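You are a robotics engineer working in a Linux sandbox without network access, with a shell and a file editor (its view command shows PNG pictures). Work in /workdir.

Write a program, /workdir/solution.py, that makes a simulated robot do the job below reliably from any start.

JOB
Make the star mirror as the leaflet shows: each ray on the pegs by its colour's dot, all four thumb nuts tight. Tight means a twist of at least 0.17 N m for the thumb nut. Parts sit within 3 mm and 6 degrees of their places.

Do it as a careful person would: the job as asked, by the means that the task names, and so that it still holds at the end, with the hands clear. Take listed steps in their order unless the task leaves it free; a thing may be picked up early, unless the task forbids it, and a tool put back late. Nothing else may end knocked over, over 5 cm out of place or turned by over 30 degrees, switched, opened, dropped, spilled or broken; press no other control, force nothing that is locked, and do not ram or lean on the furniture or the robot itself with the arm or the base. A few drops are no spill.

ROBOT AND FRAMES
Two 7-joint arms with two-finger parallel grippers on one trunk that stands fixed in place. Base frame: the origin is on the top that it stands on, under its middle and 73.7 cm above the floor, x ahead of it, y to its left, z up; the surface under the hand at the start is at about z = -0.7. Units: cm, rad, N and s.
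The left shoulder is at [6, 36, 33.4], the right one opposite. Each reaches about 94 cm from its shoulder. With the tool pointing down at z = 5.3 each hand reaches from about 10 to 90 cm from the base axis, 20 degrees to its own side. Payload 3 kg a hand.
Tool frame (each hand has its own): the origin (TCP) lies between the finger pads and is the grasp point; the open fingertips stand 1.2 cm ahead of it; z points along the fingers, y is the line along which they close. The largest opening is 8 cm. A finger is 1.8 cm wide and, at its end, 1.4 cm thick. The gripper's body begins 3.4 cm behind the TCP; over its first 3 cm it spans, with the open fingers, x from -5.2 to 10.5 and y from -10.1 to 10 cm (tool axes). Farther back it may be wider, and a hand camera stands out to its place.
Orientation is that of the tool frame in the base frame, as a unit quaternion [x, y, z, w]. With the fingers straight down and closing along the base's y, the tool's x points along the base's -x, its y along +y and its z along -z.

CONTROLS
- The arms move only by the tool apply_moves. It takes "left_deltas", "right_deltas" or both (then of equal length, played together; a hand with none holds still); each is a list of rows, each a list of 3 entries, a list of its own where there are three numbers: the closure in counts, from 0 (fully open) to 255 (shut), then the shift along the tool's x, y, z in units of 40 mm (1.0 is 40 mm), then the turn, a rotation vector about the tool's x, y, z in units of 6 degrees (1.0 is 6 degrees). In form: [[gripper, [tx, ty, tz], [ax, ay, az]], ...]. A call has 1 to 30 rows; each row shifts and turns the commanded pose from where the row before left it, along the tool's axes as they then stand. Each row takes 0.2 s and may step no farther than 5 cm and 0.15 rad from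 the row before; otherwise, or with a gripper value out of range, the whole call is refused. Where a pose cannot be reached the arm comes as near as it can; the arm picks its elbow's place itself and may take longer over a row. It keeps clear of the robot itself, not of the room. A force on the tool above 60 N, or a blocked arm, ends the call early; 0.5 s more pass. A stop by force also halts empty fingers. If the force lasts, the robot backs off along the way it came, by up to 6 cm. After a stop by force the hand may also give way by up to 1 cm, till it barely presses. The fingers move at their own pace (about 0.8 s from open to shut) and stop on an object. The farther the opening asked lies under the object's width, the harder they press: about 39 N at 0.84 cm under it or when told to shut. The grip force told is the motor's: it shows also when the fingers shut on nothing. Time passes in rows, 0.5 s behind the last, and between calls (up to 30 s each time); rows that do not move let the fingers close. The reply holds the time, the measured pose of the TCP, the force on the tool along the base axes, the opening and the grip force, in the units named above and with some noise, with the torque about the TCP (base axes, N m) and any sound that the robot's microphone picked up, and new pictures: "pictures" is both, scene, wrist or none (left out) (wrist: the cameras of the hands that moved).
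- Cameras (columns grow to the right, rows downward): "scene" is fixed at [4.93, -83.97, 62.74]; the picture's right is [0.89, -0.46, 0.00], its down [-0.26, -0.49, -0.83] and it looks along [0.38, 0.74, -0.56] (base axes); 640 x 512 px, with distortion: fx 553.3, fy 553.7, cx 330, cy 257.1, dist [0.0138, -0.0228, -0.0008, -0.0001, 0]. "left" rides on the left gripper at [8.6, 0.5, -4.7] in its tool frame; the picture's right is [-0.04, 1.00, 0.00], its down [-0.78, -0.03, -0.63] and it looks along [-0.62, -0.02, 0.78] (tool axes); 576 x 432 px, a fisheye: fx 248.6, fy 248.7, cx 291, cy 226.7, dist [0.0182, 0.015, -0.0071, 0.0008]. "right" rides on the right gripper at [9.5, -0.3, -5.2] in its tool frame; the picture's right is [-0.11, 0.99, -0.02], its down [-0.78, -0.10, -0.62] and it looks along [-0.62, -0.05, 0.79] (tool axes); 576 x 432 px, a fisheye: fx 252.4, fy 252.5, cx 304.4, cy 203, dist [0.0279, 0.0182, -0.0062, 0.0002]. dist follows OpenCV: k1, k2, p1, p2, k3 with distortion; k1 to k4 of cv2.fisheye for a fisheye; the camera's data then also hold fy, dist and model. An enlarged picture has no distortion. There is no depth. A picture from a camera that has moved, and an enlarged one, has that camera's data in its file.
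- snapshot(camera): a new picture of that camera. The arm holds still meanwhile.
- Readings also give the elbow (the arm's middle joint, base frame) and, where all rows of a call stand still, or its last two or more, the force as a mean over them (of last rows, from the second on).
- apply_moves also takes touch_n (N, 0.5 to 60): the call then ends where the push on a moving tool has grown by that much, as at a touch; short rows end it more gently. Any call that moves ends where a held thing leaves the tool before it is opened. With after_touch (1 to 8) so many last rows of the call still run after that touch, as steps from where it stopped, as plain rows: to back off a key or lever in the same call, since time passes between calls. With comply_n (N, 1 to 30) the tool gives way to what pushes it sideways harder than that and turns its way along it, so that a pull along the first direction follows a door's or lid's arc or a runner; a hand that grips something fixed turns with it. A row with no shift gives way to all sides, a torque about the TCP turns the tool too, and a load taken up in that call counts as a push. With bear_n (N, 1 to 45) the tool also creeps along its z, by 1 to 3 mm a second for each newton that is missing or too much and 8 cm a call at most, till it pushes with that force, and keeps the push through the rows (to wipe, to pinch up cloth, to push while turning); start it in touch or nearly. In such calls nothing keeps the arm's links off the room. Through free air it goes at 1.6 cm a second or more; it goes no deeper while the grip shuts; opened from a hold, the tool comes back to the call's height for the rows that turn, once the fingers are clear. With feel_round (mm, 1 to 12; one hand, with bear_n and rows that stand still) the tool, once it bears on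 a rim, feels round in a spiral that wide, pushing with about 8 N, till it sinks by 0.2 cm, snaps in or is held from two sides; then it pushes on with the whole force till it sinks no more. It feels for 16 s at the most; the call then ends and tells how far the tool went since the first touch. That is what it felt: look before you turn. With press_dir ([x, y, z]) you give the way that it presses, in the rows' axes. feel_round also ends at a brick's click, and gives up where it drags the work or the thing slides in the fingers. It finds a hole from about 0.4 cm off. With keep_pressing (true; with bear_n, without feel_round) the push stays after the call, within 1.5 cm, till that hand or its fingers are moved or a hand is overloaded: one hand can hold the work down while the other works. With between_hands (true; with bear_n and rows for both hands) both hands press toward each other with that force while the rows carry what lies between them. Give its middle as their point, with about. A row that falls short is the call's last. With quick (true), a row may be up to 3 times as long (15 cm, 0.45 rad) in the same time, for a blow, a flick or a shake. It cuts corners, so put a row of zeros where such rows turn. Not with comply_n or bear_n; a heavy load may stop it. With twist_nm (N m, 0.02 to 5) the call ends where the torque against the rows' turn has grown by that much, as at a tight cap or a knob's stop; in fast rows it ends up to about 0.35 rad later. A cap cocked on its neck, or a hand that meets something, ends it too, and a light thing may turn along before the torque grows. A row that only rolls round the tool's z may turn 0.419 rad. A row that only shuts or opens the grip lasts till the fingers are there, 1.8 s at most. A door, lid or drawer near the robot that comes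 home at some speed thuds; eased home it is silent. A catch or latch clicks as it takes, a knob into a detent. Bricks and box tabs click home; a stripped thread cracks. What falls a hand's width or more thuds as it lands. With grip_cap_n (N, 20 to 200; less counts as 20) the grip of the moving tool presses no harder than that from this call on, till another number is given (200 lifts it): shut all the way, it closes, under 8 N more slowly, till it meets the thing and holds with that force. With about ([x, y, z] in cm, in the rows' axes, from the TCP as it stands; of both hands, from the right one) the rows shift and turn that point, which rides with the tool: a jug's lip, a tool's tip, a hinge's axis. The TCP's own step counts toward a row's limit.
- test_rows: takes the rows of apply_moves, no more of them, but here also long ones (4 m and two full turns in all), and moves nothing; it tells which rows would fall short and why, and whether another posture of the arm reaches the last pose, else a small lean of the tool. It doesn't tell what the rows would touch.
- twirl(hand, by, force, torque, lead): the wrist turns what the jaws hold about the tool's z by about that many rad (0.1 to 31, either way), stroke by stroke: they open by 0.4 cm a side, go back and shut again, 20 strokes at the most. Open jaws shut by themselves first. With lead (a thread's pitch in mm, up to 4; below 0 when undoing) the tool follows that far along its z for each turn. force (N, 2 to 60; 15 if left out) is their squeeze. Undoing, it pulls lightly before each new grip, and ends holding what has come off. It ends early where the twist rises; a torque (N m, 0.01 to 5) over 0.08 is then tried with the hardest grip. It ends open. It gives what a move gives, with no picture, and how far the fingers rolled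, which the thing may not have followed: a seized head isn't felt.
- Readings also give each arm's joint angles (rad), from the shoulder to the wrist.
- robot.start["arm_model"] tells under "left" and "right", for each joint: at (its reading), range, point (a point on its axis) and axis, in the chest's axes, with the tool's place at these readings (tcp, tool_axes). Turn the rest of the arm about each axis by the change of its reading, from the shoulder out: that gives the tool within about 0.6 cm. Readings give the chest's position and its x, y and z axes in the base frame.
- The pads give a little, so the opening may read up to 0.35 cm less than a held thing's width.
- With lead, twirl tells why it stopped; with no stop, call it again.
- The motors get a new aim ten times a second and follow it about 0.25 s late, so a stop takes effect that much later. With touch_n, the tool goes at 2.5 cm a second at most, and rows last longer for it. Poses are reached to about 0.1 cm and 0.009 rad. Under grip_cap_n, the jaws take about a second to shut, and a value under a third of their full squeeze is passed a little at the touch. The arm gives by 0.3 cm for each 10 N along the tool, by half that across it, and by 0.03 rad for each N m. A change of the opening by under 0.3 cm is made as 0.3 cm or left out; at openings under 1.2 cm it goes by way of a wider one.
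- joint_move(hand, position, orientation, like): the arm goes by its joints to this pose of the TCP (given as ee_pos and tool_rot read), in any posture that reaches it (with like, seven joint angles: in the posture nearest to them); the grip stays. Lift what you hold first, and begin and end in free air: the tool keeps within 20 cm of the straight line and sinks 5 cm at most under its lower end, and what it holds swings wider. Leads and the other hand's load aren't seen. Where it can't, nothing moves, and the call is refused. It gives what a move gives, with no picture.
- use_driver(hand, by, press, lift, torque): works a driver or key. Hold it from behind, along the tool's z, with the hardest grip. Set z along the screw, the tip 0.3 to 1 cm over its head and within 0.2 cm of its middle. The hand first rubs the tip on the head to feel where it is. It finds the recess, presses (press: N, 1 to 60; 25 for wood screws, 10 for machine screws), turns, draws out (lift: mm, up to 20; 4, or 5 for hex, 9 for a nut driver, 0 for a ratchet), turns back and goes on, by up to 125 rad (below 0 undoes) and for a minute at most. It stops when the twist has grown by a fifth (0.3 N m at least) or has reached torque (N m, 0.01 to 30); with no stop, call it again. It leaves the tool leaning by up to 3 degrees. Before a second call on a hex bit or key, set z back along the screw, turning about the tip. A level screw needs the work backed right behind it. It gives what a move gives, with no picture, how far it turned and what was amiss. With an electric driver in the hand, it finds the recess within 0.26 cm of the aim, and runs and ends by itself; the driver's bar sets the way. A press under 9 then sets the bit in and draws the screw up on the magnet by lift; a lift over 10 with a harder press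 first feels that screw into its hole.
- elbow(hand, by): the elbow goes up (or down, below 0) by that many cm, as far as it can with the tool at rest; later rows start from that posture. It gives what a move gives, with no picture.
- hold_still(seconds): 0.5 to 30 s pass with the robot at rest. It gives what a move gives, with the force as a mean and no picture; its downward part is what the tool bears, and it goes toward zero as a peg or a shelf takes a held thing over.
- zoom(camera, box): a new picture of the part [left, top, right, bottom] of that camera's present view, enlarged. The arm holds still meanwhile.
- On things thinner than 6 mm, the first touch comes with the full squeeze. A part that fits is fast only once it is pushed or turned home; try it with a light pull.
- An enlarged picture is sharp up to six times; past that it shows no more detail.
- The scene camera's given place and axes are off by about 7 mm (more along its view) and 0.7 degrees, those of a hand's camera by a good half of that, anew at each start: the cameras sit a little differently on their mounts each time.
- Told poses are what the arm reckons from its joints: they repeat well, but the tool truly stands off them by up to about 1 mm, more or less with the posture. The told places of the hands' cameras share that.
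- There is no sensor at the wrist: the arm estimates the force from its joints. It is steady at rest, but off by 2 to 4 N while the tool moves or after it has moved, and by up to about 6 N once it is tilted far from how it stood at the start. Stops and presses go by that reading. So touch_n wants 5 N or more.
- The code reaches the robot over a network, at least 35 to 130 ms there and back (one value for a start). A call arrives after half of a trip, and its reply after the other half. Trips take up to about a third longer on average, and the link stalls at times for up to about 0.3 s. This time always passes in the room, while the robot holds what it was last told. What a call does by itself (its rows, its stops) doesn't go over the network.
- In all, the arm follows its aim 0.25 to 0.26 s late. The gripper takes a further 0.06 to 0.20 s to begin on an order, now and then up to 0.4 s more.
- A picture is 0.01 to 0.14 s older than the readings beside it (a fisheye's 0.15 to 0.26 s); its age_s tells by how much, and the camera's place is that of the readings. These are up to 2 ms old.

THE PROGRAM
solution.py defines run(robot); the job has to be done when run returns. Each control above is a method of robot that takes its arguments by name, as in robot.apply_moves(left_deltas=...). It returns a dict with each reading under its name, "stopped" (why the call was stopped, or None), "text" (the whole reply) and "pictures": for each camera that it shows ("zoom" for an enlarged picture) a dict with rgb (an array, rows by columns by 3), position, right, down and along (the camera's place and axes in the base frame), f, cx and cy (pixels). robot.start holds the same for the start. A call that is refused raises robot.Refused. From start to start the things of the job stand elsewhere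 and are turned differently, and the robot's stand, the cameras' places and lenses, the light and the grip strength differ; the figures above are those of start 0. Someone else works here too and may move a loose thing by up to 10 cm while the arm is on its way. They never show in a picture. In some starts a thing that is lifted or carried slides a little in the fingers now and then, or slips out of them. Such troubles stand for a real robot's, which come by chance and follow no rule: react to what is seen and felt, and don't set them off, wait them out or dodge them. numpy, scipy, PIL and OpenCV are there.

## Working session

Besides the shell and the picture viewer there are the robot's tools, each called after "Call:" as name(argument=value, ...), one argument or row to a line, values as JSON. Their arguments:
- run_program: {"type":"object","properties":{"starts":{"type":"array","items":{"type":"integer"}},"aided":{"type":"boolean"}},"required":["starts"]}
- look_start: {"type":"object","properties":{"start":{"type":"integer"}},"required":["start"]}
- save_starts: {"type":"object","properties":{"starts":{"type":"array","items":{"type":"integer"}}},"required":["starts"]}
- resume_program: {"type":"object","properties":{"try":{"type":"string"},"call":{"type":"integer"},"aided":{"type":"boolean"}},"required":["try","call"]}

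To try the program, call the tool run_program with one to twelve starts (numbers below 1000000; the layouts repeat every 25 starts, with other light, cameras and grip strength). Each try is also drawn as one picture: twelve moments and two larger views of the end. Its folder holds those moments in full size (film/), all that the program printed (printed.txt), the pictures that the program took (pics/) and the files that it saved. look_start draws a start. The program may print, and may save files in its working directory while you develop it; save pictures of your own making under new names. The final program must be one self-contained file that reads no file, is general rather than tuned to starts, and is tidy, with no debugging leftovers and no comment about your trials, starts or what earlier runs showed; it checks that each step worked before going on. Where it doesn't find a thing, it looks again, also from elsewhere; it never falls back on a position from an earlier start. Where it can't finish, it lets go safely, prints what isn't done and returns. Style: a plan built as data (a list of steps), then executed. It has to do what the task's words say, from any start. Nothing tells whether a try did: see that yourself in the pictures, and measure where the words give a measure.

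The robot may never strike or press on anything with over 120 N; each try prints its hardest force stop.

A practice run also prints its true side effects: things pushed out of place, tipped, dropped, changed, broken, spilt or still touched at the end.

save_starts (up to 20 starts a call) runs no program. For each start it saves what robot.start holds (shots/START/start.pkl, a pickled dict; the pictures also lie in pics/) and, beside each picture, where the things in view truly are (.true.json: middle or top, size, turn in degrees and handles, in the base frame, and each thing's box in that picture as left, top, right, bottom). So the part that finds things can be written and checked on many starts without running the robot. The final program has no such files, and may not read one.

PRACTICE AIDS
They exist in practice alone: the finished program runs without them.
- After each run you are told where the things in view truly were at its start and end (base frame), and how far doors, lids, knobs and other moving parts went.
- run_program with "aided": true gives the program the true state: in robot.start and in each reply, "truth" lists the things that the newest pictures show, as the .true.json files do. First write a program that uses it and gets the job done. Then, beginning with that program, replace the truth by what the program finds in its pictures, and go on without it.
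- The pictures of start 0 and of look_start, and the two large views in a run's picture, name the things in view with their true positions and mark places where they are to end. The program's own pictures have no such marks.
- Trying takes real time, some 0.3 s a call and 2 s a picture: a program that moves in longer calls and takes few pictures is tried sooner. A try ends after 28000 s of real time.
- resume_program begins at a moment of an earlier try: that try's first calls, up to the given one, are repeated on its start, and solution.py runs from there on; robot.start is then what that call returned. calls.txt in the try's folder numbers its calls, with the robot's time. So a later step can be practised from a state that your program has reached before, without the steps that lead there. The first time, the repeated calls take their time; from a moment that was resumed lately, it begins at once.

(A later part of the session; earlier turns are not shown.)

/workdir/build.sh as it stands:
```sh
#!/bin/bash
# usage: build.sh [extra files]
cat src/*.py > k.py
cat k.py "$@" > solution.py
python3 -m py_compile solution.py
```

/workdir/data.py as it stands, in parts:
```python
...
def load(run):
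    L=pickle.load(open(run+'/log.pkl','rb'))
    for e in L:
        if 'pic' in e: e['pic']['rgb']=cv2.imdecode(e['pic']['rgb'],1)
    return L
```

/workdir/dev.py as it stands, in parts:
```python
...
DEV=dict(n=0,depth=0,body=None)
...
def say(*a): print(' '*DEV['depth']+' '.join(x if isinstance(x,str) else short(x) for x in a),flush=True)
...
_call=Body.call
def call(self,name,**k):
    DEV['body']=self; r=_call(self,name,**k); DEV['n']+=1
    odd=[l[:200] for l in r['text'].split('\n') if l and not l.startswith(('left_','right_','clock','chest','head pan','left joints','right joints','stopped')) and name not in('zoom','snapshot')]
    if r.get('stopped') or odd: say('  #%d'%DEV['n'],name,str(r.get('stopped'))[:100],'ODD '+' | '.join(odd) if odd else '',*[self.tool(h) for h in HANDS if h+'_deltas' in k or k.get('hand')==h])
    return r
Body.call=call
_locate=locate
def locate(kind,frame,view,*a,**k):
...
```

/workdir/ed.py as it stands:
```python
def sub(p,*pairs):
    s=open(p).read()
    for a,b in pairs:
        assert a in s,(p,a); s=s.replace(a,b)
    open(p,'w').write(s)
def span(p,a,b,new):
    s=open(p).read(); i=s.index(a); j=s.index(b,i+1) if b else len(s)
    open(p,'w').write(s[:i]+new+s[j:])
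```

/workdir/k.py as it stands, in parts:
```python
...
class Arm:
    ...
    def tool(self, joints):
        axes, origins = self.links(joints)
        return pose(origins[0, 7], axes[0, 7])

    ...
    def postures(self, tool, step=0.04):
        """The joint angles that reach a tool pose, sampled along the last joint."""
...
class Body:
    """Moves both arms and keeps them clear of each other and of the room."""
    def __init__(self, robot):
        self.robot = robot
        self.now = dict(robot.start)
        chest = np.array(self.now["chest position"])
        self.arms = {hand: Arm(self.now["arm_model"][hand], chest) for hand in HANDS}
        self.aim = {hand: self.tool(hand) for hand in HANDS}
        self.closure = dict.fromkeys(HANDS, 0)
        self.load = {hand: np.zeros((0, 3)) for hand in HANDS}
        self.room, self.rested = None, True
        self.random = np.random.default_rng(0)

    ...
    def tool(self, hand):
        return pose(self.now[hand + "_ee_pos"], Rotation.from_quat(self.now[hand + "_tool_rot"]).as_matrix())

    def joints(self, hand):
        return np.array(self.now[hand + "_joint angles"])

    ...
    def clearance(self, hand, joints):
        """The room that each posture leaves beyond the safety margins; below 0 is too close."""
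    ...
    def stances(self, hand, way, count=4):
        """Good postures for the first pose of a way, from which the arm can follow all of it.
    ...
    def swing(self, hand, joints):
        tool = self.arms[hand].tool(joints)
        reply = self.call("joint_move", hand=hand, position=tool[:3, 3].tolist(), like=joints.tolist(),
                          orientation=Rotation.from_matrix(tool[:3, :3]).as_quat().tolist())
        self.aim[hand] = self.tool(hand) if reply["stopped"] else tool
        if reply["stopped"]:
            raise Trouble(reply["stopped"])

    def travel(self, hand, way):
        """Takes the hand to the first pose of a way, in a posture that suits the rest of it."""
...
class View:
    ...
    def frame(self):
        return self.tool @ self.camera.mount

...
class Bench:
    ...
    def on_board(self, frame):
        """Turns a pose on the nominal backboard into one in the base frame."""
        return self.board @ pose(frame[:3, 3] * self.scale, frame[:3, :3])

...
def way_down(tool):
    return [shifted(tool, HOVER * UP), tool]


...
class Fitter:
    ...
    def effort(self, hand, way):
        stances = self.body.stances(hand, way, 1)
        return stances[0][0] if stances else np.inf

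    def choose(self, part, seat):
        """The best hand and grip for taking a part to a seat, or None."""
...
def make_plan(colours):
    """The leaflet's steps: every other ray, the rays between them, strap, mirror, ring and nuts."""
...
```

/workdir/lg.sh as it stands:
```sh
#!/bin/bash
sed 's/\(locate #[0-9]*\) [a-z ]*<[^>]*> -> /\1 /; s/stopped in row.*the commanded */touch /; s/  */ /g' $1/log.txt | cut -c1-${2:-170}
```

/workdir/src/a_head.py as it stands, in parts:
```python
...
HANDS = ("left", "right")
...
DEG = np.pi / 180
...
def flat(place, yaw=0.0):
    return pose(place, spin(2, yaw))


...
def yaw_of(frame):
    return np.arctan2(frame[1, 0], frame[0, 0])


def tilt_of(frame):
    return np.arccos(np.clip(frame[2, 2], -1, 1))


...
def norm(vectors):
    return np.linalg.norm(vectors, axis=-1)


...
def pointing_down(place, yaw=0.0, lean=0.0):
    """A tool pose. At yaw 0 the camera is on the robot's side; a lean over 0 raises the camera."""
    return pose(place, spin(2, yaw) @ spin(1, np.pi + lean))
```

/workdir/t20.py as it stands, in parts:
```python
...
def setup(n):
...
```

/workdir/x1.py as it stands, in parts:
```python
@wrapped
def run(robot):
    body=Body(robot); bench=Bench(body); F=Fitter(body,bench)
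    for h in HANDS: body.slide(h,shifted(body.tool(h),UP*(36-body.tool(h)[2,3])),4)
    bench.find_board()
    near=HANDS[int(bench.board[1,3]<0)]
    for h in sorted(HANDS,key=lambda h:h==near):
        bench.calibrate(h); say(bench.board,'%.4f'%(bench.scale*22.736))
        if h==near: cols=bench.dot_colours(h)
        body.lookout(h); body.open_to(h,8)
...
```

View /workdir/runs/016_start27/film.png

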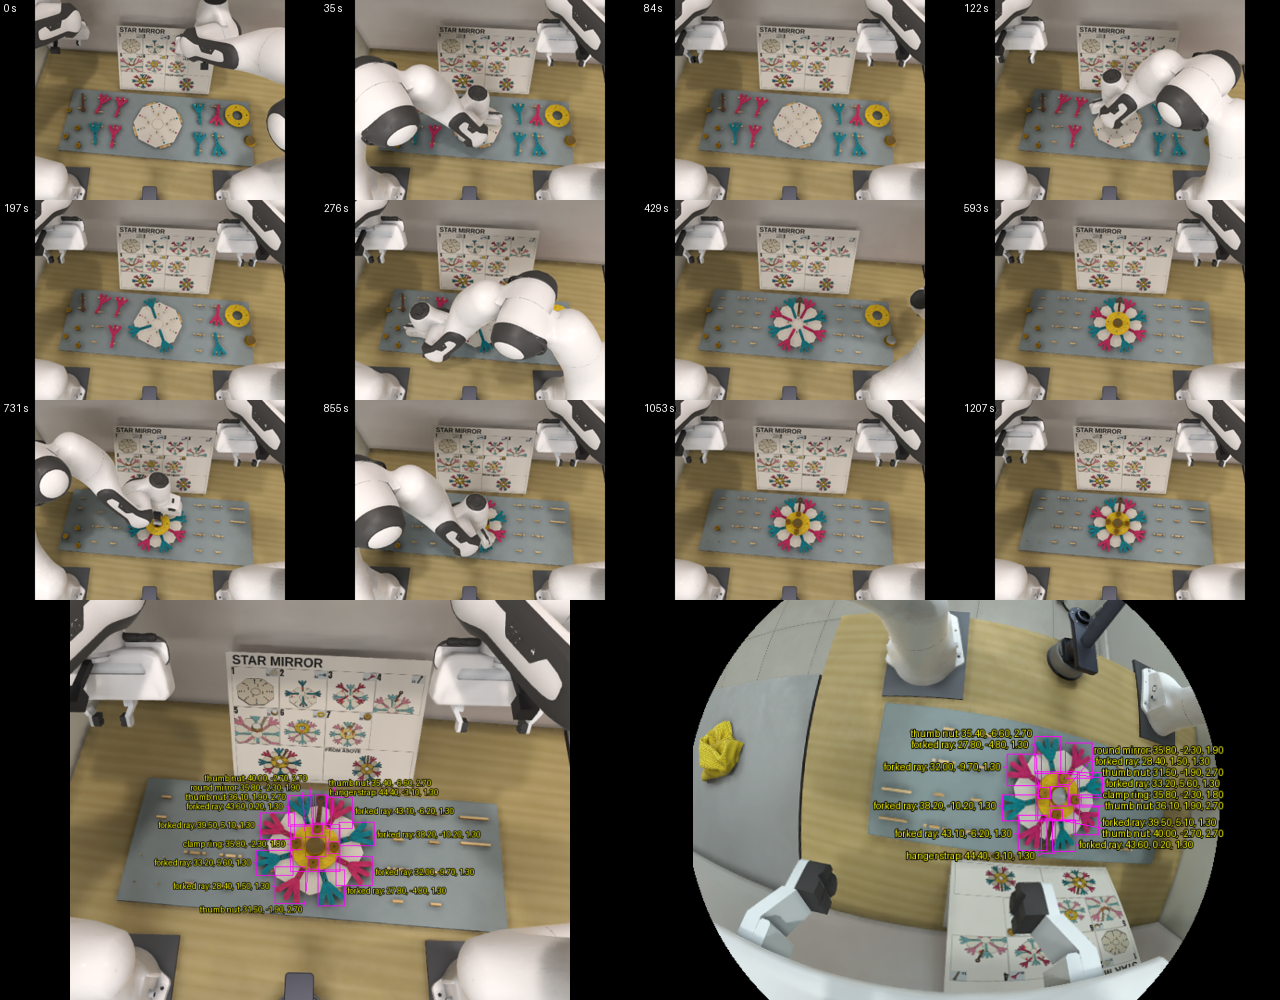

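```bash
cd /workdir; ./lg.sh runs/016_start35 170 | sed -n '121,133p'; grep -n -i "refus" runs/016_start35/calls.txt | head -3; sed -n '226,236p' runs/016_start35/calls.txt; echo; ./lg.sh runs/016_start27 170 | sed -n '184,195p;522,528p'; echo;  ./lg.sh runs/016_start30 170 | sed -n '351,359p'; echo;  ./lg.sh runs/016_start50 170 | sed -n '404,428p' | grep -v "S0.[0-3]"
```

```text
fit teal ray at 157.5 @271 #229
 survey [teal ray] @271 #229
 choose teal ray<36.40 51.51 0.92 y12.1 t0.3> teal ray at 157.5 -> {left teal ray<36.40 51.51 0.92 y12.1 t0.3> <0.24 0.00 0.96 y180.0 t0.0>}
 pick {left teal ray<36.40 51.51 0.92 y12.1 t0.3> <0.24 0.00 0.96 y180.0 t0.0>} @274 #230
 locate #234 S0.85<36.37 51.43 1.01 y12.0 t0.1> d [-0.04 -0.08 0.09 -0.14 -0.06 -0.1 ] 0.1s
 locate #237 S0.87<36.37 51.44 0.97 y12.1 t0.2> d [ 0. 0.01 -0.03 0.16 -0.08 0.01] 0.1s
 closed 1.18 49.80 [-0.3 -0.4 -0.6] <36.56 51.46 1.96 y-167.9 t0.2> [-0.51 -0.01 -0.2 -0.1 ]
 insert {left teal ray<36.37 51.44 0.97 y12.1 t0.2> <0.24 0.00 0.96 y180.0 t0.0>} teal ray at 157.5 @288 #241
 locate #243 S0.86<36.43 51.44 6.47 y12.0 t0.2> d [ 0.09 0.02 -0.02 -0.04 0.03 -0.14] 0.1s
 !! insert Trouble('the left arm finds no clear way to [26. 26. 8.]')
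 !! fit Trouble('the left arm finds no clear way to [26. 26. 8.]')
Trouble: the left arm finds no clear way to [26. 26. 8.]
recover @289 #243
226 270.3 s apply_moves
227 271.1 s apply_moves
228 271.1 s snapshot
229 271.3 s zoom
230 274.3 s joint_move
231 275.9 s apply_moves
232 279.0 s joint_move
233 279.8 s apply_moves
234 279.9 s zoom
235 281.2 s apply_moves
236 282.0 s apply_moves

fit mirror @396 #341
 survey [mirror] @396 #341
 choose mirror<28.80 -43.54 0.20 y-3.6 t0.2> mirror -> {right mirror<28.80 -43.54 0.20 y-3.6 t0.2> <0.00 0.00 1.73 y-60.0 t0.0>}
 pick {right mirror<28.80 -43.54 0.20 y-3.6 t0.2> <0.00 0.00 1.73 y-60.0 t0.0>} @399 #342
 locate #347 S0.89<28.82 -43.69 0.28 y-3.6 t0.4> d [ 0.03 -0.15 0.08 0.49 0.1 0. ] 0.2s
 locate #350 S0.86<28.83 -43.68 0.30 y-3.6 t0.3> d [ 0.01 0.01 0.03 -0.08 0.01 -0. ] 0.1s
 closed 4.30 46.80 [ 1.1 0.2 -0.8] <28.80 -43.70 2.09 y-63.5 t0.4> [-0.34 -0.24 -2.29 -0.3 ]
 insert {right mirror<28.83 -43.68 0.30 y-3.6 t0.3> <0.00 0.00 1.73 y-60.0 t0.0>} mirror @416 #354
 locate #356 S0.83<28.78 -43.64 5.78 y-3.5 t0.2> d [-0.03 -0. -0.12 -0.24 -0. 0. ] 0.1s
 !! insert Trouble('the right arm finds no clear way to [36. -3. 9.]')
 !! fit Trouble('the right arm finds no clear way to [36. -3. 9.]')
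Trouble: the right arm finds no clear way to [36. -3. 9.]
check clamp ring @1202 #948
 survey [clamp ring] @1202 #948
 locate #949 S0.87<35.73 -2.25 1.47 y5.2 t0.4> d [-0.02 0.03 -0.05 -0.04 -0.39 9.78] 0.2s
 offsets [ 0.04 1.01 -0.04]
 confirm right clamp ring<35.75 -2.29 1.52 y-4.7 t0.1> clamp ring -> False
 !! check Trouble('the clamp ring is not on its seat')
Trouble: the clamp ring is not on its seat

fit thumb nut at 90 @806 #671
 survey [thumb nut] @806 #671
 choose thumb nut<19.95 38.11 0.13 y2.7 t0.2> thumb nut at 90 -> {left thumb nut<19.95 38.11 0.13 y2.7 t0.2> <0.00 0.00 1.81 y-15.0 t10.0>}
 pick {left thumb nut<19.95 38.11 0.13 y2.7 t0.2> <0.00 0.00 1.81 y-15.0 t10.0>} @810 #672
 locate #677 S0.93<19.93 38.10 0.09 y2.7 t0.1> d [-0.02 -0.01 -0.05 0.04 -0.22 0.03] 0.1s
 #678 apply_moves None ODD left hand out of reach, approached as far as the arm can: row 2 (row 2: the arm would meet the robot's body; short by 0.5 cm and 0.0 rad) <20.5
 !! pick Trouble('the left arm fell short of [20.2 38. 3.6]')
 !! fit Trouble('the left arm fell short of [20.2 38. 3.6]')
Trouble: the left arm fell short of [20.2 38. 3.6]

 offsets [0.04 0.3 0. ]
fit thumb nut at 270 @1017 #803
 survey [thumb nut] @1017 #803
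 choose thumb nut<10.04 25.42 -0.55 y12.4 t0.2> thumb nut at 270 -> None
 !! fit Trouble('no thumb nut is seen within reach')
Trouble: no thumb nut is seen within reach
recover @1021 #804
fit thumb nut at 270 @1021 #804
 survey [thumb nut] @1021 #804
 locate #828 S0.87<10.02 25.39 -0.56 y-17.7 t0.2> d [-0.07 0.02 -0.13 -0.14 0.19 -1.32] 0.1s
 choose thumb nut<10.02 25.39 -0.56 y-17.7 t0.2> thumb nut at 270 -> None
 !! fit Trouble('no thumb nut is seen within reach')
Trouble: no thumb nut is seen within reach
```

```bash
cd /workdir && cat > t21.py <<'EOF'
from t20 import *
R,B,N,F=setup(10); seats=[s.seat for s in make_plan(['pink']*8) if s.action=='check']
p=min(N.parts,key=lambda p:norm(p.frame[:2,3]-(36.4,51.5))); seat=seats[5]
m=F.choose(p,seat); print(m.hand,yaw_of(m.hold)/DEG,tilt_of(m.hold)/DEG)
for h in HANDS:
  for g in p.kind.grips[:2]:
    for lean in (0,.17,-.17):
        T=N.on_board(seat.frame)@g.tool(N.scale,lean); P=p.frame@g.tool(N.scale,lean)
        st=B.stances(h,way_down(T)); print(h,g.yaw,lean,'pick %.1f'%F.effort(h,way_down(P)),len(B.arms[h].postures(T)),[(round(c,1),q) for c,q in st[:2]])
R,B,N,F=setup(2); p=[p for p in N.parts if p.kind.name=='mirror'][0]; seat=seats[9]
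m=F.choose(p,seat); h=m.hand; print(h,yaw_of(m.hold)/DEG,yaw_of(N.on_board(seat.frame)@m.turn@m.hold)/DEG); print(B.stances(h,way_down(N.on_board(seat.frame)@m.turn@m.hold))); print(B.stances(h,way_down(p.frame@m.hold)))
EOF
python3 t21.py; sed -n '242,247p' runs/016_start35/calls.txt; sed -n '355,360p' runs/016_start27/calls.txt; cat runs/016_start35/printed.txt | head
```

```text
left 180.0 180.0
left 0 0 pick 1.4 116 [(np.float64(5.8), array([-0.18,  0.18,  0.79,  2.76,  2.69, -0.29,  0.75])), (np.float64(5.9), array([ 1.1 ,  0.18, -0.79,  2.76, -2.69, -0.29, -0.41]))]
left 0 0.17 pick 0.7 130 [(np.float64(7.2), array([-0.46, -0.04,  0.6 ,  2.97, -2.28, -0.06, -1.01]))]
left 0 -0.17 pick 2.3 108 [(np.float64(7.6), array([ 1.18,  0.36, -0.9 ,  2.66, -2.54, -0.5 , -0.57])), (np.float64(7.7), array([-0.38,  0.38,  0.97,  2.66,  2.56, -0.5 ,  0.83]))]
left 3.141592653589793 0 pick 3.0 125 [(np.float64(7.8), array([-0.3 ,  0.19,  0.95,  2.78,  2.57, -0.3 , -2.25])), (np.float64(8.5), array([-0.05,  0.16,  0.62,  2.74,  2.8 , -0.28, -2.53]))]
left 3.141592653589793 0.17 pick 3.4 102 [(np.float64(7.1), array([-0.4 ,  0.39,  0.99,  2.66,  2.54, -0.5 , -2.29])), (np.float64(8.4), array([-0.12,  0.3 ,  0.64,  2.63,  2.82, -0.46, -2.61]))]
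left 3.141592653589793 -0.17 pick 3.8 109 []
right 0 0 pick inf 58 [(np.float64(0.7), array([ 0.98,  0.69,  0.3 ,  1.79, -0.3 ,  0.71, -1.41])), (np.float64(1.2), array([ 0.68,  0.8 ,  0.64,  1.77, -0.64,  0.8 , -1.21]))]
right 0 0.17 pick inf 60 [(np.float64(1.0), array([ 0.88,  0.73,  0.46,  1.76, -0.67,  0.82, -1.13])), (np.float64(1.7), array([ 0.58,  0.9 ,  0.84,  1.73, -1.01,  1.  , -0.97]))]
right 0 -0.17 pick inf 58 [(np.float64(2.5), array([ 1.09,  0.67,  0.16,  1.79,  0.11,  0.7 , -1.73])), (np.float64(2.7), array([ 0.8 ,  0.73,  0.47,  1.79, -0.21,  0.71, -1.53]))]
right 3.141592653589793 0 pick inf 49 [(np.float64(3.3), array([ 1.07,  0.67,  0.2 ,  1.8 , -0.2 ,  0.69,  1.67])), (np.float64(4.4), array([ 0.77,  0.75,  0.54,  1.78, -0.53,  0.76,  1.87]))]
right 3.141592653589793 0.17 pick inf 57 [(np.float64(2.1), array([1.06, 0.67, 0.19, 1.79, 0.08, 0.7 , 1.43])), (np.float64(2.4), array([ 0.78,  0.74,  0.49,  1.79, -0.24,  0.71,  1.63]))]
right 3.141592653589793 -0.17 pick inf 47 []
right 120.00000000000001 -138.0
[(np.float64(0.3483319704610126), array([ 0.76,  0.22,  0.08,  2.56, -0.05,  0.36,  0.15])), (np.float64(0.43446136358611964), array([ 1.06,  0.22, -0.19,  2.56,  0.12,  0.37,  0.03])), (np.float64(0.5850123186495985), array([ 0.38,  0.24,  0.42,  2.55, -0.27,  0.38,  0.31])), (np.float64(0.8158287222553463), array([ 1.43,  0.26, -0.52,  2.55,  0.34,  0.39, -0.13]))]
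[(np.float64(5.148506709553529), array([ 0.25,  0.21, -0.72,  2.7 , -2.68, -0.31, -0.05])), (np.float64(5.272881256804679), array([-0.91,  0.21,  0.73,  2.7 ,  2.67, -0.31,  1.11]))]
242 288.8 s apply_moves
243 288.9 s zoom
244 290.1 s joint_move
245 294.7 s apply_moves
246 295.7 s apply_moves
247 297.3 s apply_moves
355 416.6 s apply_moves
356 416.6 s zoom
357 418.0 s joint_move
358 419.7 s joint_move
359 424.7 s apply_moves
360 425.7 s apply_moves
```

```bash
cd /workdir && python3 - <<'EOF'
from ed import *
sub('dev.py',("    DEV['body']=self; r=_call(self,name,**k); DEV['n']+=1","""    DEV['body']=self
    try: r=_call(self,name,**k)
    except Refusal as e:
        say('ODD refused',name,str(e)[:300],*([self.joints(k['hand']),np.array(k['like'])] if 'like' in k else [])); raise
    DEV['n']+=1
    if name=='joint_move' and np.abs(self.joints(k['hand'])-k['like']).max()>.15: say('ODD posture',self.joints(k['hand']),np.array(k['like']))"""))
import pickle
am=pickle.load(open('shots/35/start.pkl','rb'))['arm_model']
open('x3.py','w').write('AM=%r\n'%am+'''
@wrapped
def run(robot):
    print('arm_model' in robot.start); robot.start.setdefault('arm_model',AM)
    B=Body(robot); B.room=flat((32.8,24.2,1.1),6*DEG); B.closure['left']=255
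    T=pointing_down((32.8+7.3*np.cos(163.5*DEG),24.2+7.3*np.sin(163.5*DEG),2.06),163.5*DEG)
    print(B.stances('left',way_down(T)))
    B.travel('left',way_down(T))
''')
EOF
./build.sh dev.py x3.py
```

```text
(no output)
```

Call:
resume_program(
  try="016_start35",
  call=243,
)

```text
start 35: the program ran to its end; ended at 289 s after 4 calls; force stops 0; side effects: sm ray4 is still touched; picture: runs/017_start35/film.png
truly, at the start (base frame, cm): forked ray middle [28.3, -3.4, 1.2], turned -176.0 degrees; forked ray middle [37.8, 43.7, 1.2], turned 10.0 degrees; forked ray middle [27.1, 5.3, 1.2], turned -178.0 degrees; forked ray middle [42.3, 6.2, 1.2], turned -168.0 degrees; forked ray middle [23.8, 41.6, 1.2], turned 15.0 degrees; forked ray middle [37.4, 51.7, 1.2], turned 12.0 degrees; forked ray middle [23.0, 49.9, 1.2], turned -173.0 degrees; forked ray middle [42.6, -2.1, 1.2], turned 13.0 degrees; hanger strap middle [37.2, 60.9, 1.2], turned -105.0 degrees; round mirror middle [20.8, -18.5, 0.8], turned 36.0 degrees; clamp ring middle [44.1, -11.1, 1.3], turned -83.0 degrees; thumb nut middle [17.7, 58.3, 0.8], turned -176.0 degrees; thumb nut middle [14.9, 60.7, 0.8], turned -8.0 degrees; thumb nut middle [23.6, 58.9, 0.8], turned -1.0 degrees; thumb nut middle [31.6, 67.2, 0.1], turned 104.0 degrees; leaflet middle [59.3, 27.0, 12.9], turned -84.0 degrees
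truly, at the end (base frame, cm): forked ray middle [36.7, 17.1, 1.3], turned -61.0 degrees; forked ray middle [35.2, 32.0, 1.3], turned 73.0 degrees; forked ray middle [25.7, 20.4, 1.3], turned -152.0 degrees; forked ray middle [42.3, 6.2, 1.2], turned -168.0 degrees; forked ray middle [40.1, 28.1, 1.3], turned 29.0 degrees; forked ray middle [37.5, 51.7, 6.7], turned 12.0 degrees; forked ray middle [29.0, 31.5, 1.3], turned 117.0 degrees; forked ray middle [42.6, -2.1, 1.2], turned 13.0 degrees; hanger strap middle [37.2, 60.9, 1.2], turned -105.0 degrees; round mirror middle [20.8, -18.5, 0.8], turned 36.0 degrees; clamp ring middle [44.1, -11.1, 1.3], turned -83.0 degrees; thumb nut middle [17.7, 58.3, 0.8], turned -176.0 degrees; thumb nut middle [14.9, 60.7, 0.8], turned -8.0 degrees; thumb nut middle [23.6, 58.9, 0.8], turned -1.0 degrees; thumb nut middle [31.6, 67.2, 0.1], turned 104.0 degrees; eight-sided backboard middle [32.9, 24.2, 1.6], turned -85.0 degrees
CRASH
```

```bash
cd /workdir && cut -c1-420 runs/017_start35/log.txt | head -12
```

```text
True
[(np.float64(5.640219280145915), array([-0.18,  0.17,  0.79,  2.76,  2.69, -0.28,  0.75])), (np.float64(5.714838249521021), array([ 1.09,  0.17, -0.79,  2.76, -2.69, -0.28, -0.41]))]
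ODD refused joint_move it found no way there; nothing moved [-0.63  0.07  0.15  2.89 -0.07  0.18 -0.2 ] [-0.18  0.17  0.79  2.76  2.69 -0.28  0.75]
ODD refused joint_move it found no way there; nothing moved [-0.63  0.07  0.15  2.89 -0.07  0.18 -0.2 ] [ 1.09  0.17 -0.79  2.76 -2.69 -0.28 -0.41]
ODD refused joint_move it found no way there; nothing moved [-0.63  0.07  0.15  2.89 -0.07  0.18 -0.2 ] [-0.18  0.17  0.79  2.76  2.69 -0.28  0.75]
ODD refused joint_move it found no way there; nothing moved [-0.63  0.07  0.15  2.89 -0.07  0.18 -0.2 ] [ 1.09  0.17 -0.79  2.76 -2.69 -0.28 -0.41]
Traceback (most recent call last):
  File "solution.py", line 1623, in run
    try: main(robot)
         ~~~~^^^^^^^
  File "solution.py", line 1636, in run
    B.travel('left',way_down(T))
```

```bash
cd /workdir && cat > x3.py <<'EOF'
@wrapped
def run(robot):
    B=Body(robot); B.room=flat((32.8,24.2,1.1),6*DEG); B.closure['left']=255; h='left'
    a=np.array([-0.63,0.07,0.15,2.89,-0.07,0.18,-0.2]); b=np.array([-0.18,0.17,0.79,2.76,2.69,-0.28,0.75]); c=np.array([1.09,0.17,-0.79,2.76,-2.69,-0.28,-0.41])
    def go(q):
        try: B.swing(h,q); say('ok',B.joints(h),B.tool(h),B.clearance(h,q[None]),B.now['clock'])
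        except Refusal: say('   at',B.arms[h].tool(q),B.clearance(h,q[None]))
    for q in np.linspace(a,b,7)[1:]: go(q)
    go(a)
    for q in np.linspace(b,a,3)[1:]: go(q)
    for q in np.linspace(a,c,4)[1:]: go(q)
EOF
./build.sh dev.py x3.py
```

```text
(no output)
```

Call:
resume_program(
  try="016_start35",
  call=243,
)

```text
start 35: the program ran to its end; ended at 298 s after 12 calls; force stops 0; side effects: sm ray4 is still touched; picture: runs/018_start35/film.png
truly, at the start (base frame, cm): forked ray middle [28.3, -3.4, 1.2], turned -176.0 degrees; forked ray middle [37.8, 43.7, 1.2], turned 10.0 degrees; forked ray middle [27.1, 5.3, 1.2], turned -178.0 degrees; forked ray middle [42.3, 6.2, 1.2], turned -168.0 degrees; forked ray middle [23.8, 41.6, 1.2], turned 15.0 degrees; forked ray middle [37.4, 51.7, 1.2], turned 12.0 degrees; forked ray middle [23.0, 49.9, 1.2], turned -173.0 degrees; forked ray middle [42.6, -2.1, 1.2], turned 13.0 degrees; hanger strap middle [37.2, 60.9, 1.2], turned -105.0 degrees; round mirror middle [20.8, -18.5, 0.8], turned 36.0 degrees; clamp ring middle [44.1, -11.1, 1.3], turned -83.0 degrees; thumb nut middle [17.7, 58.3, 0.8], turned -176.0 degrees; thumb nut middle [14.9, 60.7, 0.8], turned -8.0 degrees; thumb nut middle [23.6, 58.9, 0.8], turned -1.0 degrees; thumb nut middle [31.6, 67.2, 0.1], turned 104.0 degrees; leaflet middle [59.3, 27.0, 12.9], turned -84.0 degrees
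truly, at the end (base frame, cm): forked ray middle [36.7, 17.1, 1.3], turned -61.0 degrees; forked ray middle [35.2, 32.0, 1.3], turned 73.0 degrees; forked ray middle [25.7, 20.4, 1.3], turned -152.0 degrees; forked ray middle [42.3, 6.2, 1.2], turned -168.0 degrees; forked ray middle [40.1, 28.1, 1.3], turned 29.0 degrees; forked ray middle [25.1, 26.4, 7.3], turned 163.0 degrees; forked ray middle [29.0, 31.5, 1.3], turned 117.0 degrees; forked ray middle [42.6, -2.1, 1.2], turned 13.0 degrees; hanger strap middle [37.2, 60.9, 1.2], turned -105.0 degrees; round mirror middle [20.8, -18.5, 0.8], turned 36.0 degrees; clamp ring middle [44.1, -11.1, 1.3], turned -83.0 degrees; thumb nut middle [17.7, 58.3, 0.8], turned -176.0 degrees; thumb nut middle [14.9, 60.7, 0.8], turned -8.0 degrees; thumb nut middle [23.6, 58.9, 0.8], turned -1.0 degrees; thumb nut middle [31.6, 67.2, 0.1], turned 104.0 degrees; eight-sided backboard middle [32.9, 24.2, 1.6], turned -85.0 degrees
```

```bash
cd /workdir && cut -c1-220 runs/018_start35/log.txt | head -32
```

```text
ok [-0.61  0.09  0.3   2.87  0.35  0.1  -0.01] <40.05 48.53 7.97 y-143.2 t6.2> [7.94] 290.30
ok [-0.48  0.1   0.37  2.85  0.84  0.03  0.12] <41.48 45.56 8.35 y-117.7 t10.7> [5.98] 291.70
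ok [-0.46  0.12  0.53  2.83  1.29 -0.05  0.29] <40.79 41.97 8.40 y-92.4 t12.8> [4.72] 293.10
ok [-0.38  0.13  0.63  2.82  1.68 -0.13  0.52] <37.82 37.67 8.10 y-66.8 t11.5> [3.49] 294.40
ok [-0.35  0.15  0.81  2.81  2.11 -0.21  0.74] <32.79 32.35 7.84 y-41.3 t7.7> [4.67] 295.90
ok [-0.17  0.17  0.79  2.76  2.67 -0.28  0.78] <25.95 26.09 8.07 y-16.4 t0.4> [6.11] 297.40
ODD refused joint_move it found no way there; nothing moved [-0.17  0.17  0.79  2.76  2.67 -0.28  0.78] [-0.63  0.07  0.15  2.89 -0.07  0.18 -0.2 ]
   at <36.74 51.33 7.42 y-167.9 t0.2> [10.22]
ODD refused joint_move it found no way there; nothing moved [-0.17  0.17  0.79  2.76  2.67 -0.28  0.78] [-0.41  0.12  0.47  2.83  1.31 -0.05  0.28]
   at <40.76 42.02 8.36 y-92.2 t12.7> [4.72]
ODD refused joint_move it found no way there; nothing moved [-0.17  0.17  0.79  2.76  2.67 -0.28  0.78] [-0.63  0.07  0.15  2.89 -0.07  0.18 -0.2 ]
   at <36.74 51.33 7.42 y-167.9 t0.2> [10.22]
ODD refused joint_move it found no way there; nothing moved [-0.17  0.17  0.79  2.76  2.67 -0.28  0.78] [-0.06  0.1  -0.16  2.85 -0.94  0.03 -0.27]
   at <42.16 37.65 8.19 y122.9 t10.4> [5.56]
ODD refused joint_move it found no way there; nothing moved [-0.17  0.17  0.79  2.76  2.67 -0.28  0.78] [ 0.52  0.14 -0.48  2.8  -1.82 -0.13 -0.34]
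   at <35.37 25.28 7.85 y53.1 t11.1> [4.14]
ODD refused joint_move it found no way there; nothing moved [-0.17  0.17  0.79  2.76  2.67 -0.28  0.78] [ 1.09  0.17 -0.79  2.76 -2.69 -0.28 -0.41]
   at <26.06 26.32 8.10 y-16.2 t0.5> [6.11]
END 13.582108974456787 297.4
```

```bash
cd /workdir && ls && wc -l src/* && cat build.sh && cat src/a_head.py src/b_kin.py
```

```text
__pycache__
a.png
build.sh
collect.py
data.py
dev.py
dump.py
dump2.py
ed.py
geo.py
k.py
lg.sh
lib0.py
lib1.py
m.png
mirror.png
mont.py
nut.png
o1.txt
o2.txt
pics
prep.py
ray.png
ring.png
runs
sc.py
shots
solution.py
src
src_bak1
start0
strap.png
t1.py
t10.py
t11.py
t12.py
t13.py
t2.py
t20.py
t21.py
t3.py
t4.py
t5.py
t6.py
t7.py
t8.py
t9.py
top.py
tr.sh
x1.py
x2.py
x3.py
  105 src/a_head.py
   97 src/b_kin.py
  251 src/c_body.py
  128 src/d_shape.py
   99 src/e_kit.py
  137 src/f_vision.py
  161 src/g_find.py
  234 src/h_bench.py
  260 src/i_work.py
   63 src/j_plan.py
 1535 total
#!/bin/bash
# usage: build.sh [extra files]
cat src/*.py > k.py
cat k.py "$@" > solution.py
python3 -m py_compile solution.py
"""Assembles the star mirror: rays, hanger strap, mirror, clamp ring and four thumb nuts.

Lengths are in cm and angles in rad. A pose is a 4 x 4 matrix in the base frame.
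"""
import copy
import itertools
from contextlib import suppress
from dataclasses import dataclass, field, replace

import cv2
import numpy as np
from scipy import ndimage
from scipy.optimize import least_squares
from scipy.spatial.transform import Rotation

HANDS = ("left", "right")
UP = np.array([0.0, 0.0, 1.0])
DEG = np.pi / 180


class Trouble(Exception):
    """A step did not work out as planned."""


class Refusal(Trouble):
    """The robot refused a call, and nothing moved."""


# ---------------------------------------------------------------- poses

def spin(axis, angle):
    """Rotation matrices about a coordinate axis (0, 1, 2), for one angle or many."""
    angle = np.asarray(angle, float)
    i, j = (axis + 1) % 3, (axis + 2) % 3
    out = np.zeros(angle.shape + (3, 3))
    out[..., axis, axis] = 1
    out[..., i, i] = out[..., j, j] = np.cos(angle)
    out[..., j, i] = np.sin(angle)
    out[..., i, j] = -out[..., j, i]
    return out


def pose(place=(0, 0, 0), axes=np.eye(3)):
    out = np.eye(4)
    out[:3, :3], out[:3, 3] = axes, place
    return out


def flat(place, yaw=0.0):
    return pose(place, spin(2, yaw))


def inverse(frame):
    return pose(-frame[:3, :3].T @ frame[:3, 3], frame[:3, :3].T)


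def apply(frame, points):
    return np.asarray(points, float) @ frame[:3, :3].T + frame[:3, 3]


def shifted(frame, by):
    return pose(frame[:3, 3] + by, frame[:3, :3])


def nudge(six):
    """The pose made of a shift and a rotation vector."""
    return pose(six[:3], Rotation.from_rotvec(six[3:6]).as_matrix())


def gap(a, b):
    """The shift and rotation vector, in the axes of a, that take a to b."""
    step = inverse(a) @ b
    return np.r_[step[:3, 3], Rotation.from_matrix(step[:3, :3]).as_rotvec()]


def yaw_of(frame):
    return np.arctan2(frame[1, 0], frame[0, 0])


def tilt_of(frame):
    return np.arccos(np.clip(frame[2, 2], -1, 1))


def wrap(angle, period=2 * np.pi):
    return (angle + period / 2) % period - period / 2


def norm(vectors):
    return np.linalg.norm(vectors, axis=-1)


def unit(vectors):
    return vectors / (norm(vectors)[..., None] + 1e-12)


def polar(radius, angle, z=0.0):
    radius, angle, z = np.broadcast_arrays(radius, angle, z)
    return np.stack([radius * np.cos(angle), radius * np.sin(angle), z], -1)


def pointing_down(place, yaw=0.0, lean=0.0):
    """A tool pose. At yaw 0 the camera is on the robot's side; a lean over 0 raises the camera."""
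    return pose(place, spin(2, yaw) @ spin(1, np.pi + lean))


# ---------------------------------------------------------------- the arms' geometry

# Balls that cover an arm: link (7 is the tool), place in that link's frame, radius.
BALLS = np.array(
    [(0, 0, y, 0, 6.0) for y in (-7, 0, 7)]
    + [(0, 0, y, -8, 6.0) for y in (-4, 4)]
    + [(1, 0, y, z, 6.0) for y, z in ((-4, 8), (4, 8), (0, 15), (0, 22))]
    + [(3, 0, y, 0, 5.8) for y in (-5.5, 5.5)]
    + [(3, -8.25, 0, z, 5.8) for z in (6, 13, 19)]
    + [(4, 0, y, z, r) for s in (-1, 1) for y, z, r in ((7 * s, -13, 3.5), (9 * s, -7, 3.5), (7 * s, 0, 5.2))]
    + [(5, 0, 0, 0, 5.0)]
    + [(5, -8.8, 0, z, 4.7) for z in (-3.5, 2, 7)]
    + [(7, 0, y, -5.8, 2.4) for y in np.linspace(-8, 8, 7)]
    + [(7, 0, y, -9.0, 3.1) for y in np.linspace(-7.4, 7.4, 5)]
    + [(7, -3.2, 0, -8.1, 2.4), (7, 5, 0, -8.5, 2.0), (7, 9.8, 0, -6.0, 2.3)])
LINK, RADIUS = BALLS[:, 0].astype(int), BALLS[:, 4]


class Arm:
    """Kinematics of one arm; the left one's joints count mirrored."""

    def __init__(self, model, chest):
        point, axis = np.array(model["point"]), np.array(model["axis"])
        self.shoulder = point[0] + chest
        self.sign = np.where(np.arange(7) % 2, 1, np.sign(axis[0, 2]))
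        self.low, self.high = np.array(model["range"]).T
        crank = norm(point[3] - point[2])
        self.upper = np.array([crank, 0, norm(point[2] - point[1])])
        self.fore = np.array([-crank, 0, abs((point[4] - point[3]) @ axis[4])])
        hand = np.array(model["tcp"]) - point[5]
        self.hand = np.array([-norm(np.cross(hand, axis[6])), 0, abs(hand @ axis[6])])

    def links(self, joints):
        """Axes and origins of the seven links and the tool, for rows of joint angles."""
        joints = np.atleast_2d(joints) * self.sign
        axes, origin, out = np.eye(3), np.tile(self.shoulder, (len(joints), 1)), []
        for k in range(7):
            if k in (3, 4):
                origin = origin + axes @ (self.upper if k == 3 else self.fore)
            axes = axes @ spin(1 if k % 2 else 2, joints[:, k])
            out.append((axes, origin))
        out.append((axes, origin + out[5][0] @ self.hand))
        return np.stack([a for a, _ in out], 1), np.stack([o for _, o in out], 1)

    def tool(self, joints):
        axes, origins = self.links(joints)
        return pose(origins[0, 7], axes[0, 7])

    def balls(self, joints):
        axes, origins = self.links(joints)
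        return np.einsum("nbij,bj->nbi", axes[:, LINK], BALLS[:, 1:4]) + origins[:, LINK]

    def slack(self, joints):
        """How far each joint is from the nearer end of its range."""
        return np.minimum(joints - self.low, self.high - joints)

    def postures(self, tool, step=0.04):
        """The joint angles that reach a tool pose, sampled along the last joint."""
        q7 = np.arange(self.low[6], self.high[6], step) * self.sign[6]
        axes6 = tool[:3, :3] @ spin(2, -q7)
        back = self.shoulder - tool[:3, 3] + axes6 @ self.hand
        a, b = norm(self.upper), norm(self.fore)
        bend = (norm(back) ** 2 - a * a - b * b) / (2 * a * b)
        q4 = np.arccos(np.clip(bend, -1, 1)) + np.arcsin(self.upper[0] / a) - np.arcsin(self.fore[0] / b)
        v = -(spin(1, -q4) @ self.upper + self.fore)
        u = np.einsum("nij,ni->nj", axes6, back)
        sine = -u[:, 1] / v[:, 0]
        real = (np.abs(bend) < 1) & (np.abs(sine) < 1)
        q7, q4, axes6, u, v, sine = (x[real] for x in (q7, q4, axes6, u, v, sine))
        found = []
        for q5 in (np.arcsin(sine), wrap(np.pi - np.arcsin(sine))):
            q6 = np.arctan2(v[:, 0] * np.cos(q5), v[:, 2]) - np.arctan2(u[:, 0], u[:, 2])
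            q6 = wrap(q6 - 1) + 1
            m = axes6 @ spin(1, -q6) @ spin(2, -q5) @ spin(1, -q4)
            for s in (1, -1):
                q1 = np.arctan2(s * m[:, 1, 2], s * m[:, 0, 2])
                q3 = np.arctan2(s * m[:, 2, 1], -s * m[:, 2, 0])
                q2 = s * np.arccos(np.clip(m[:, 2, 2], -1, 1))
                found.append(np.stack([q1, q2, q3, q4, q5, q6, q7], 1) * self.sign)
        found = np.concatenate(found)
        return found[self.slack(found).min(1) > 0]

    def follow(self, joints, places, axes):
        """Moves each posture as little as possible onto a tool pose; also tells which got there."""
        joints = np.array(np.atleast_2d(joints), float)
        for _ in range(7):
            link_axes, origins = self.links(joints)
            turn = Rotation.from_matrix(axes @ link_axes[:, 7].transpose(0, 2, 1)).as_rotvec()
            miss = np.c_[(places - origins[:, 7]) / 40, turn]
            about = link_axes[:, np.arange(7), :, [2, 1, 2, 1, 2, 1, 2]].transpose(1, 0, 2) * self.sign[:, None]
            rates = np.concatenate([np.cross(about, origins[:, 7:] - origins[:, :7]) / 40, about], 2)
            square = rates.transpose(0, 2, 1) @ rates + 1e-4 * np.eye(6)
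            step = (rates @ np.linalg.solve(square, miss[..., None]))[..., 0]
            joints += step / np.maximum(1, np.abs(step).max(1, keepdims=True) / 0.4)
        return joints, norm(miss) < 2e-3
```

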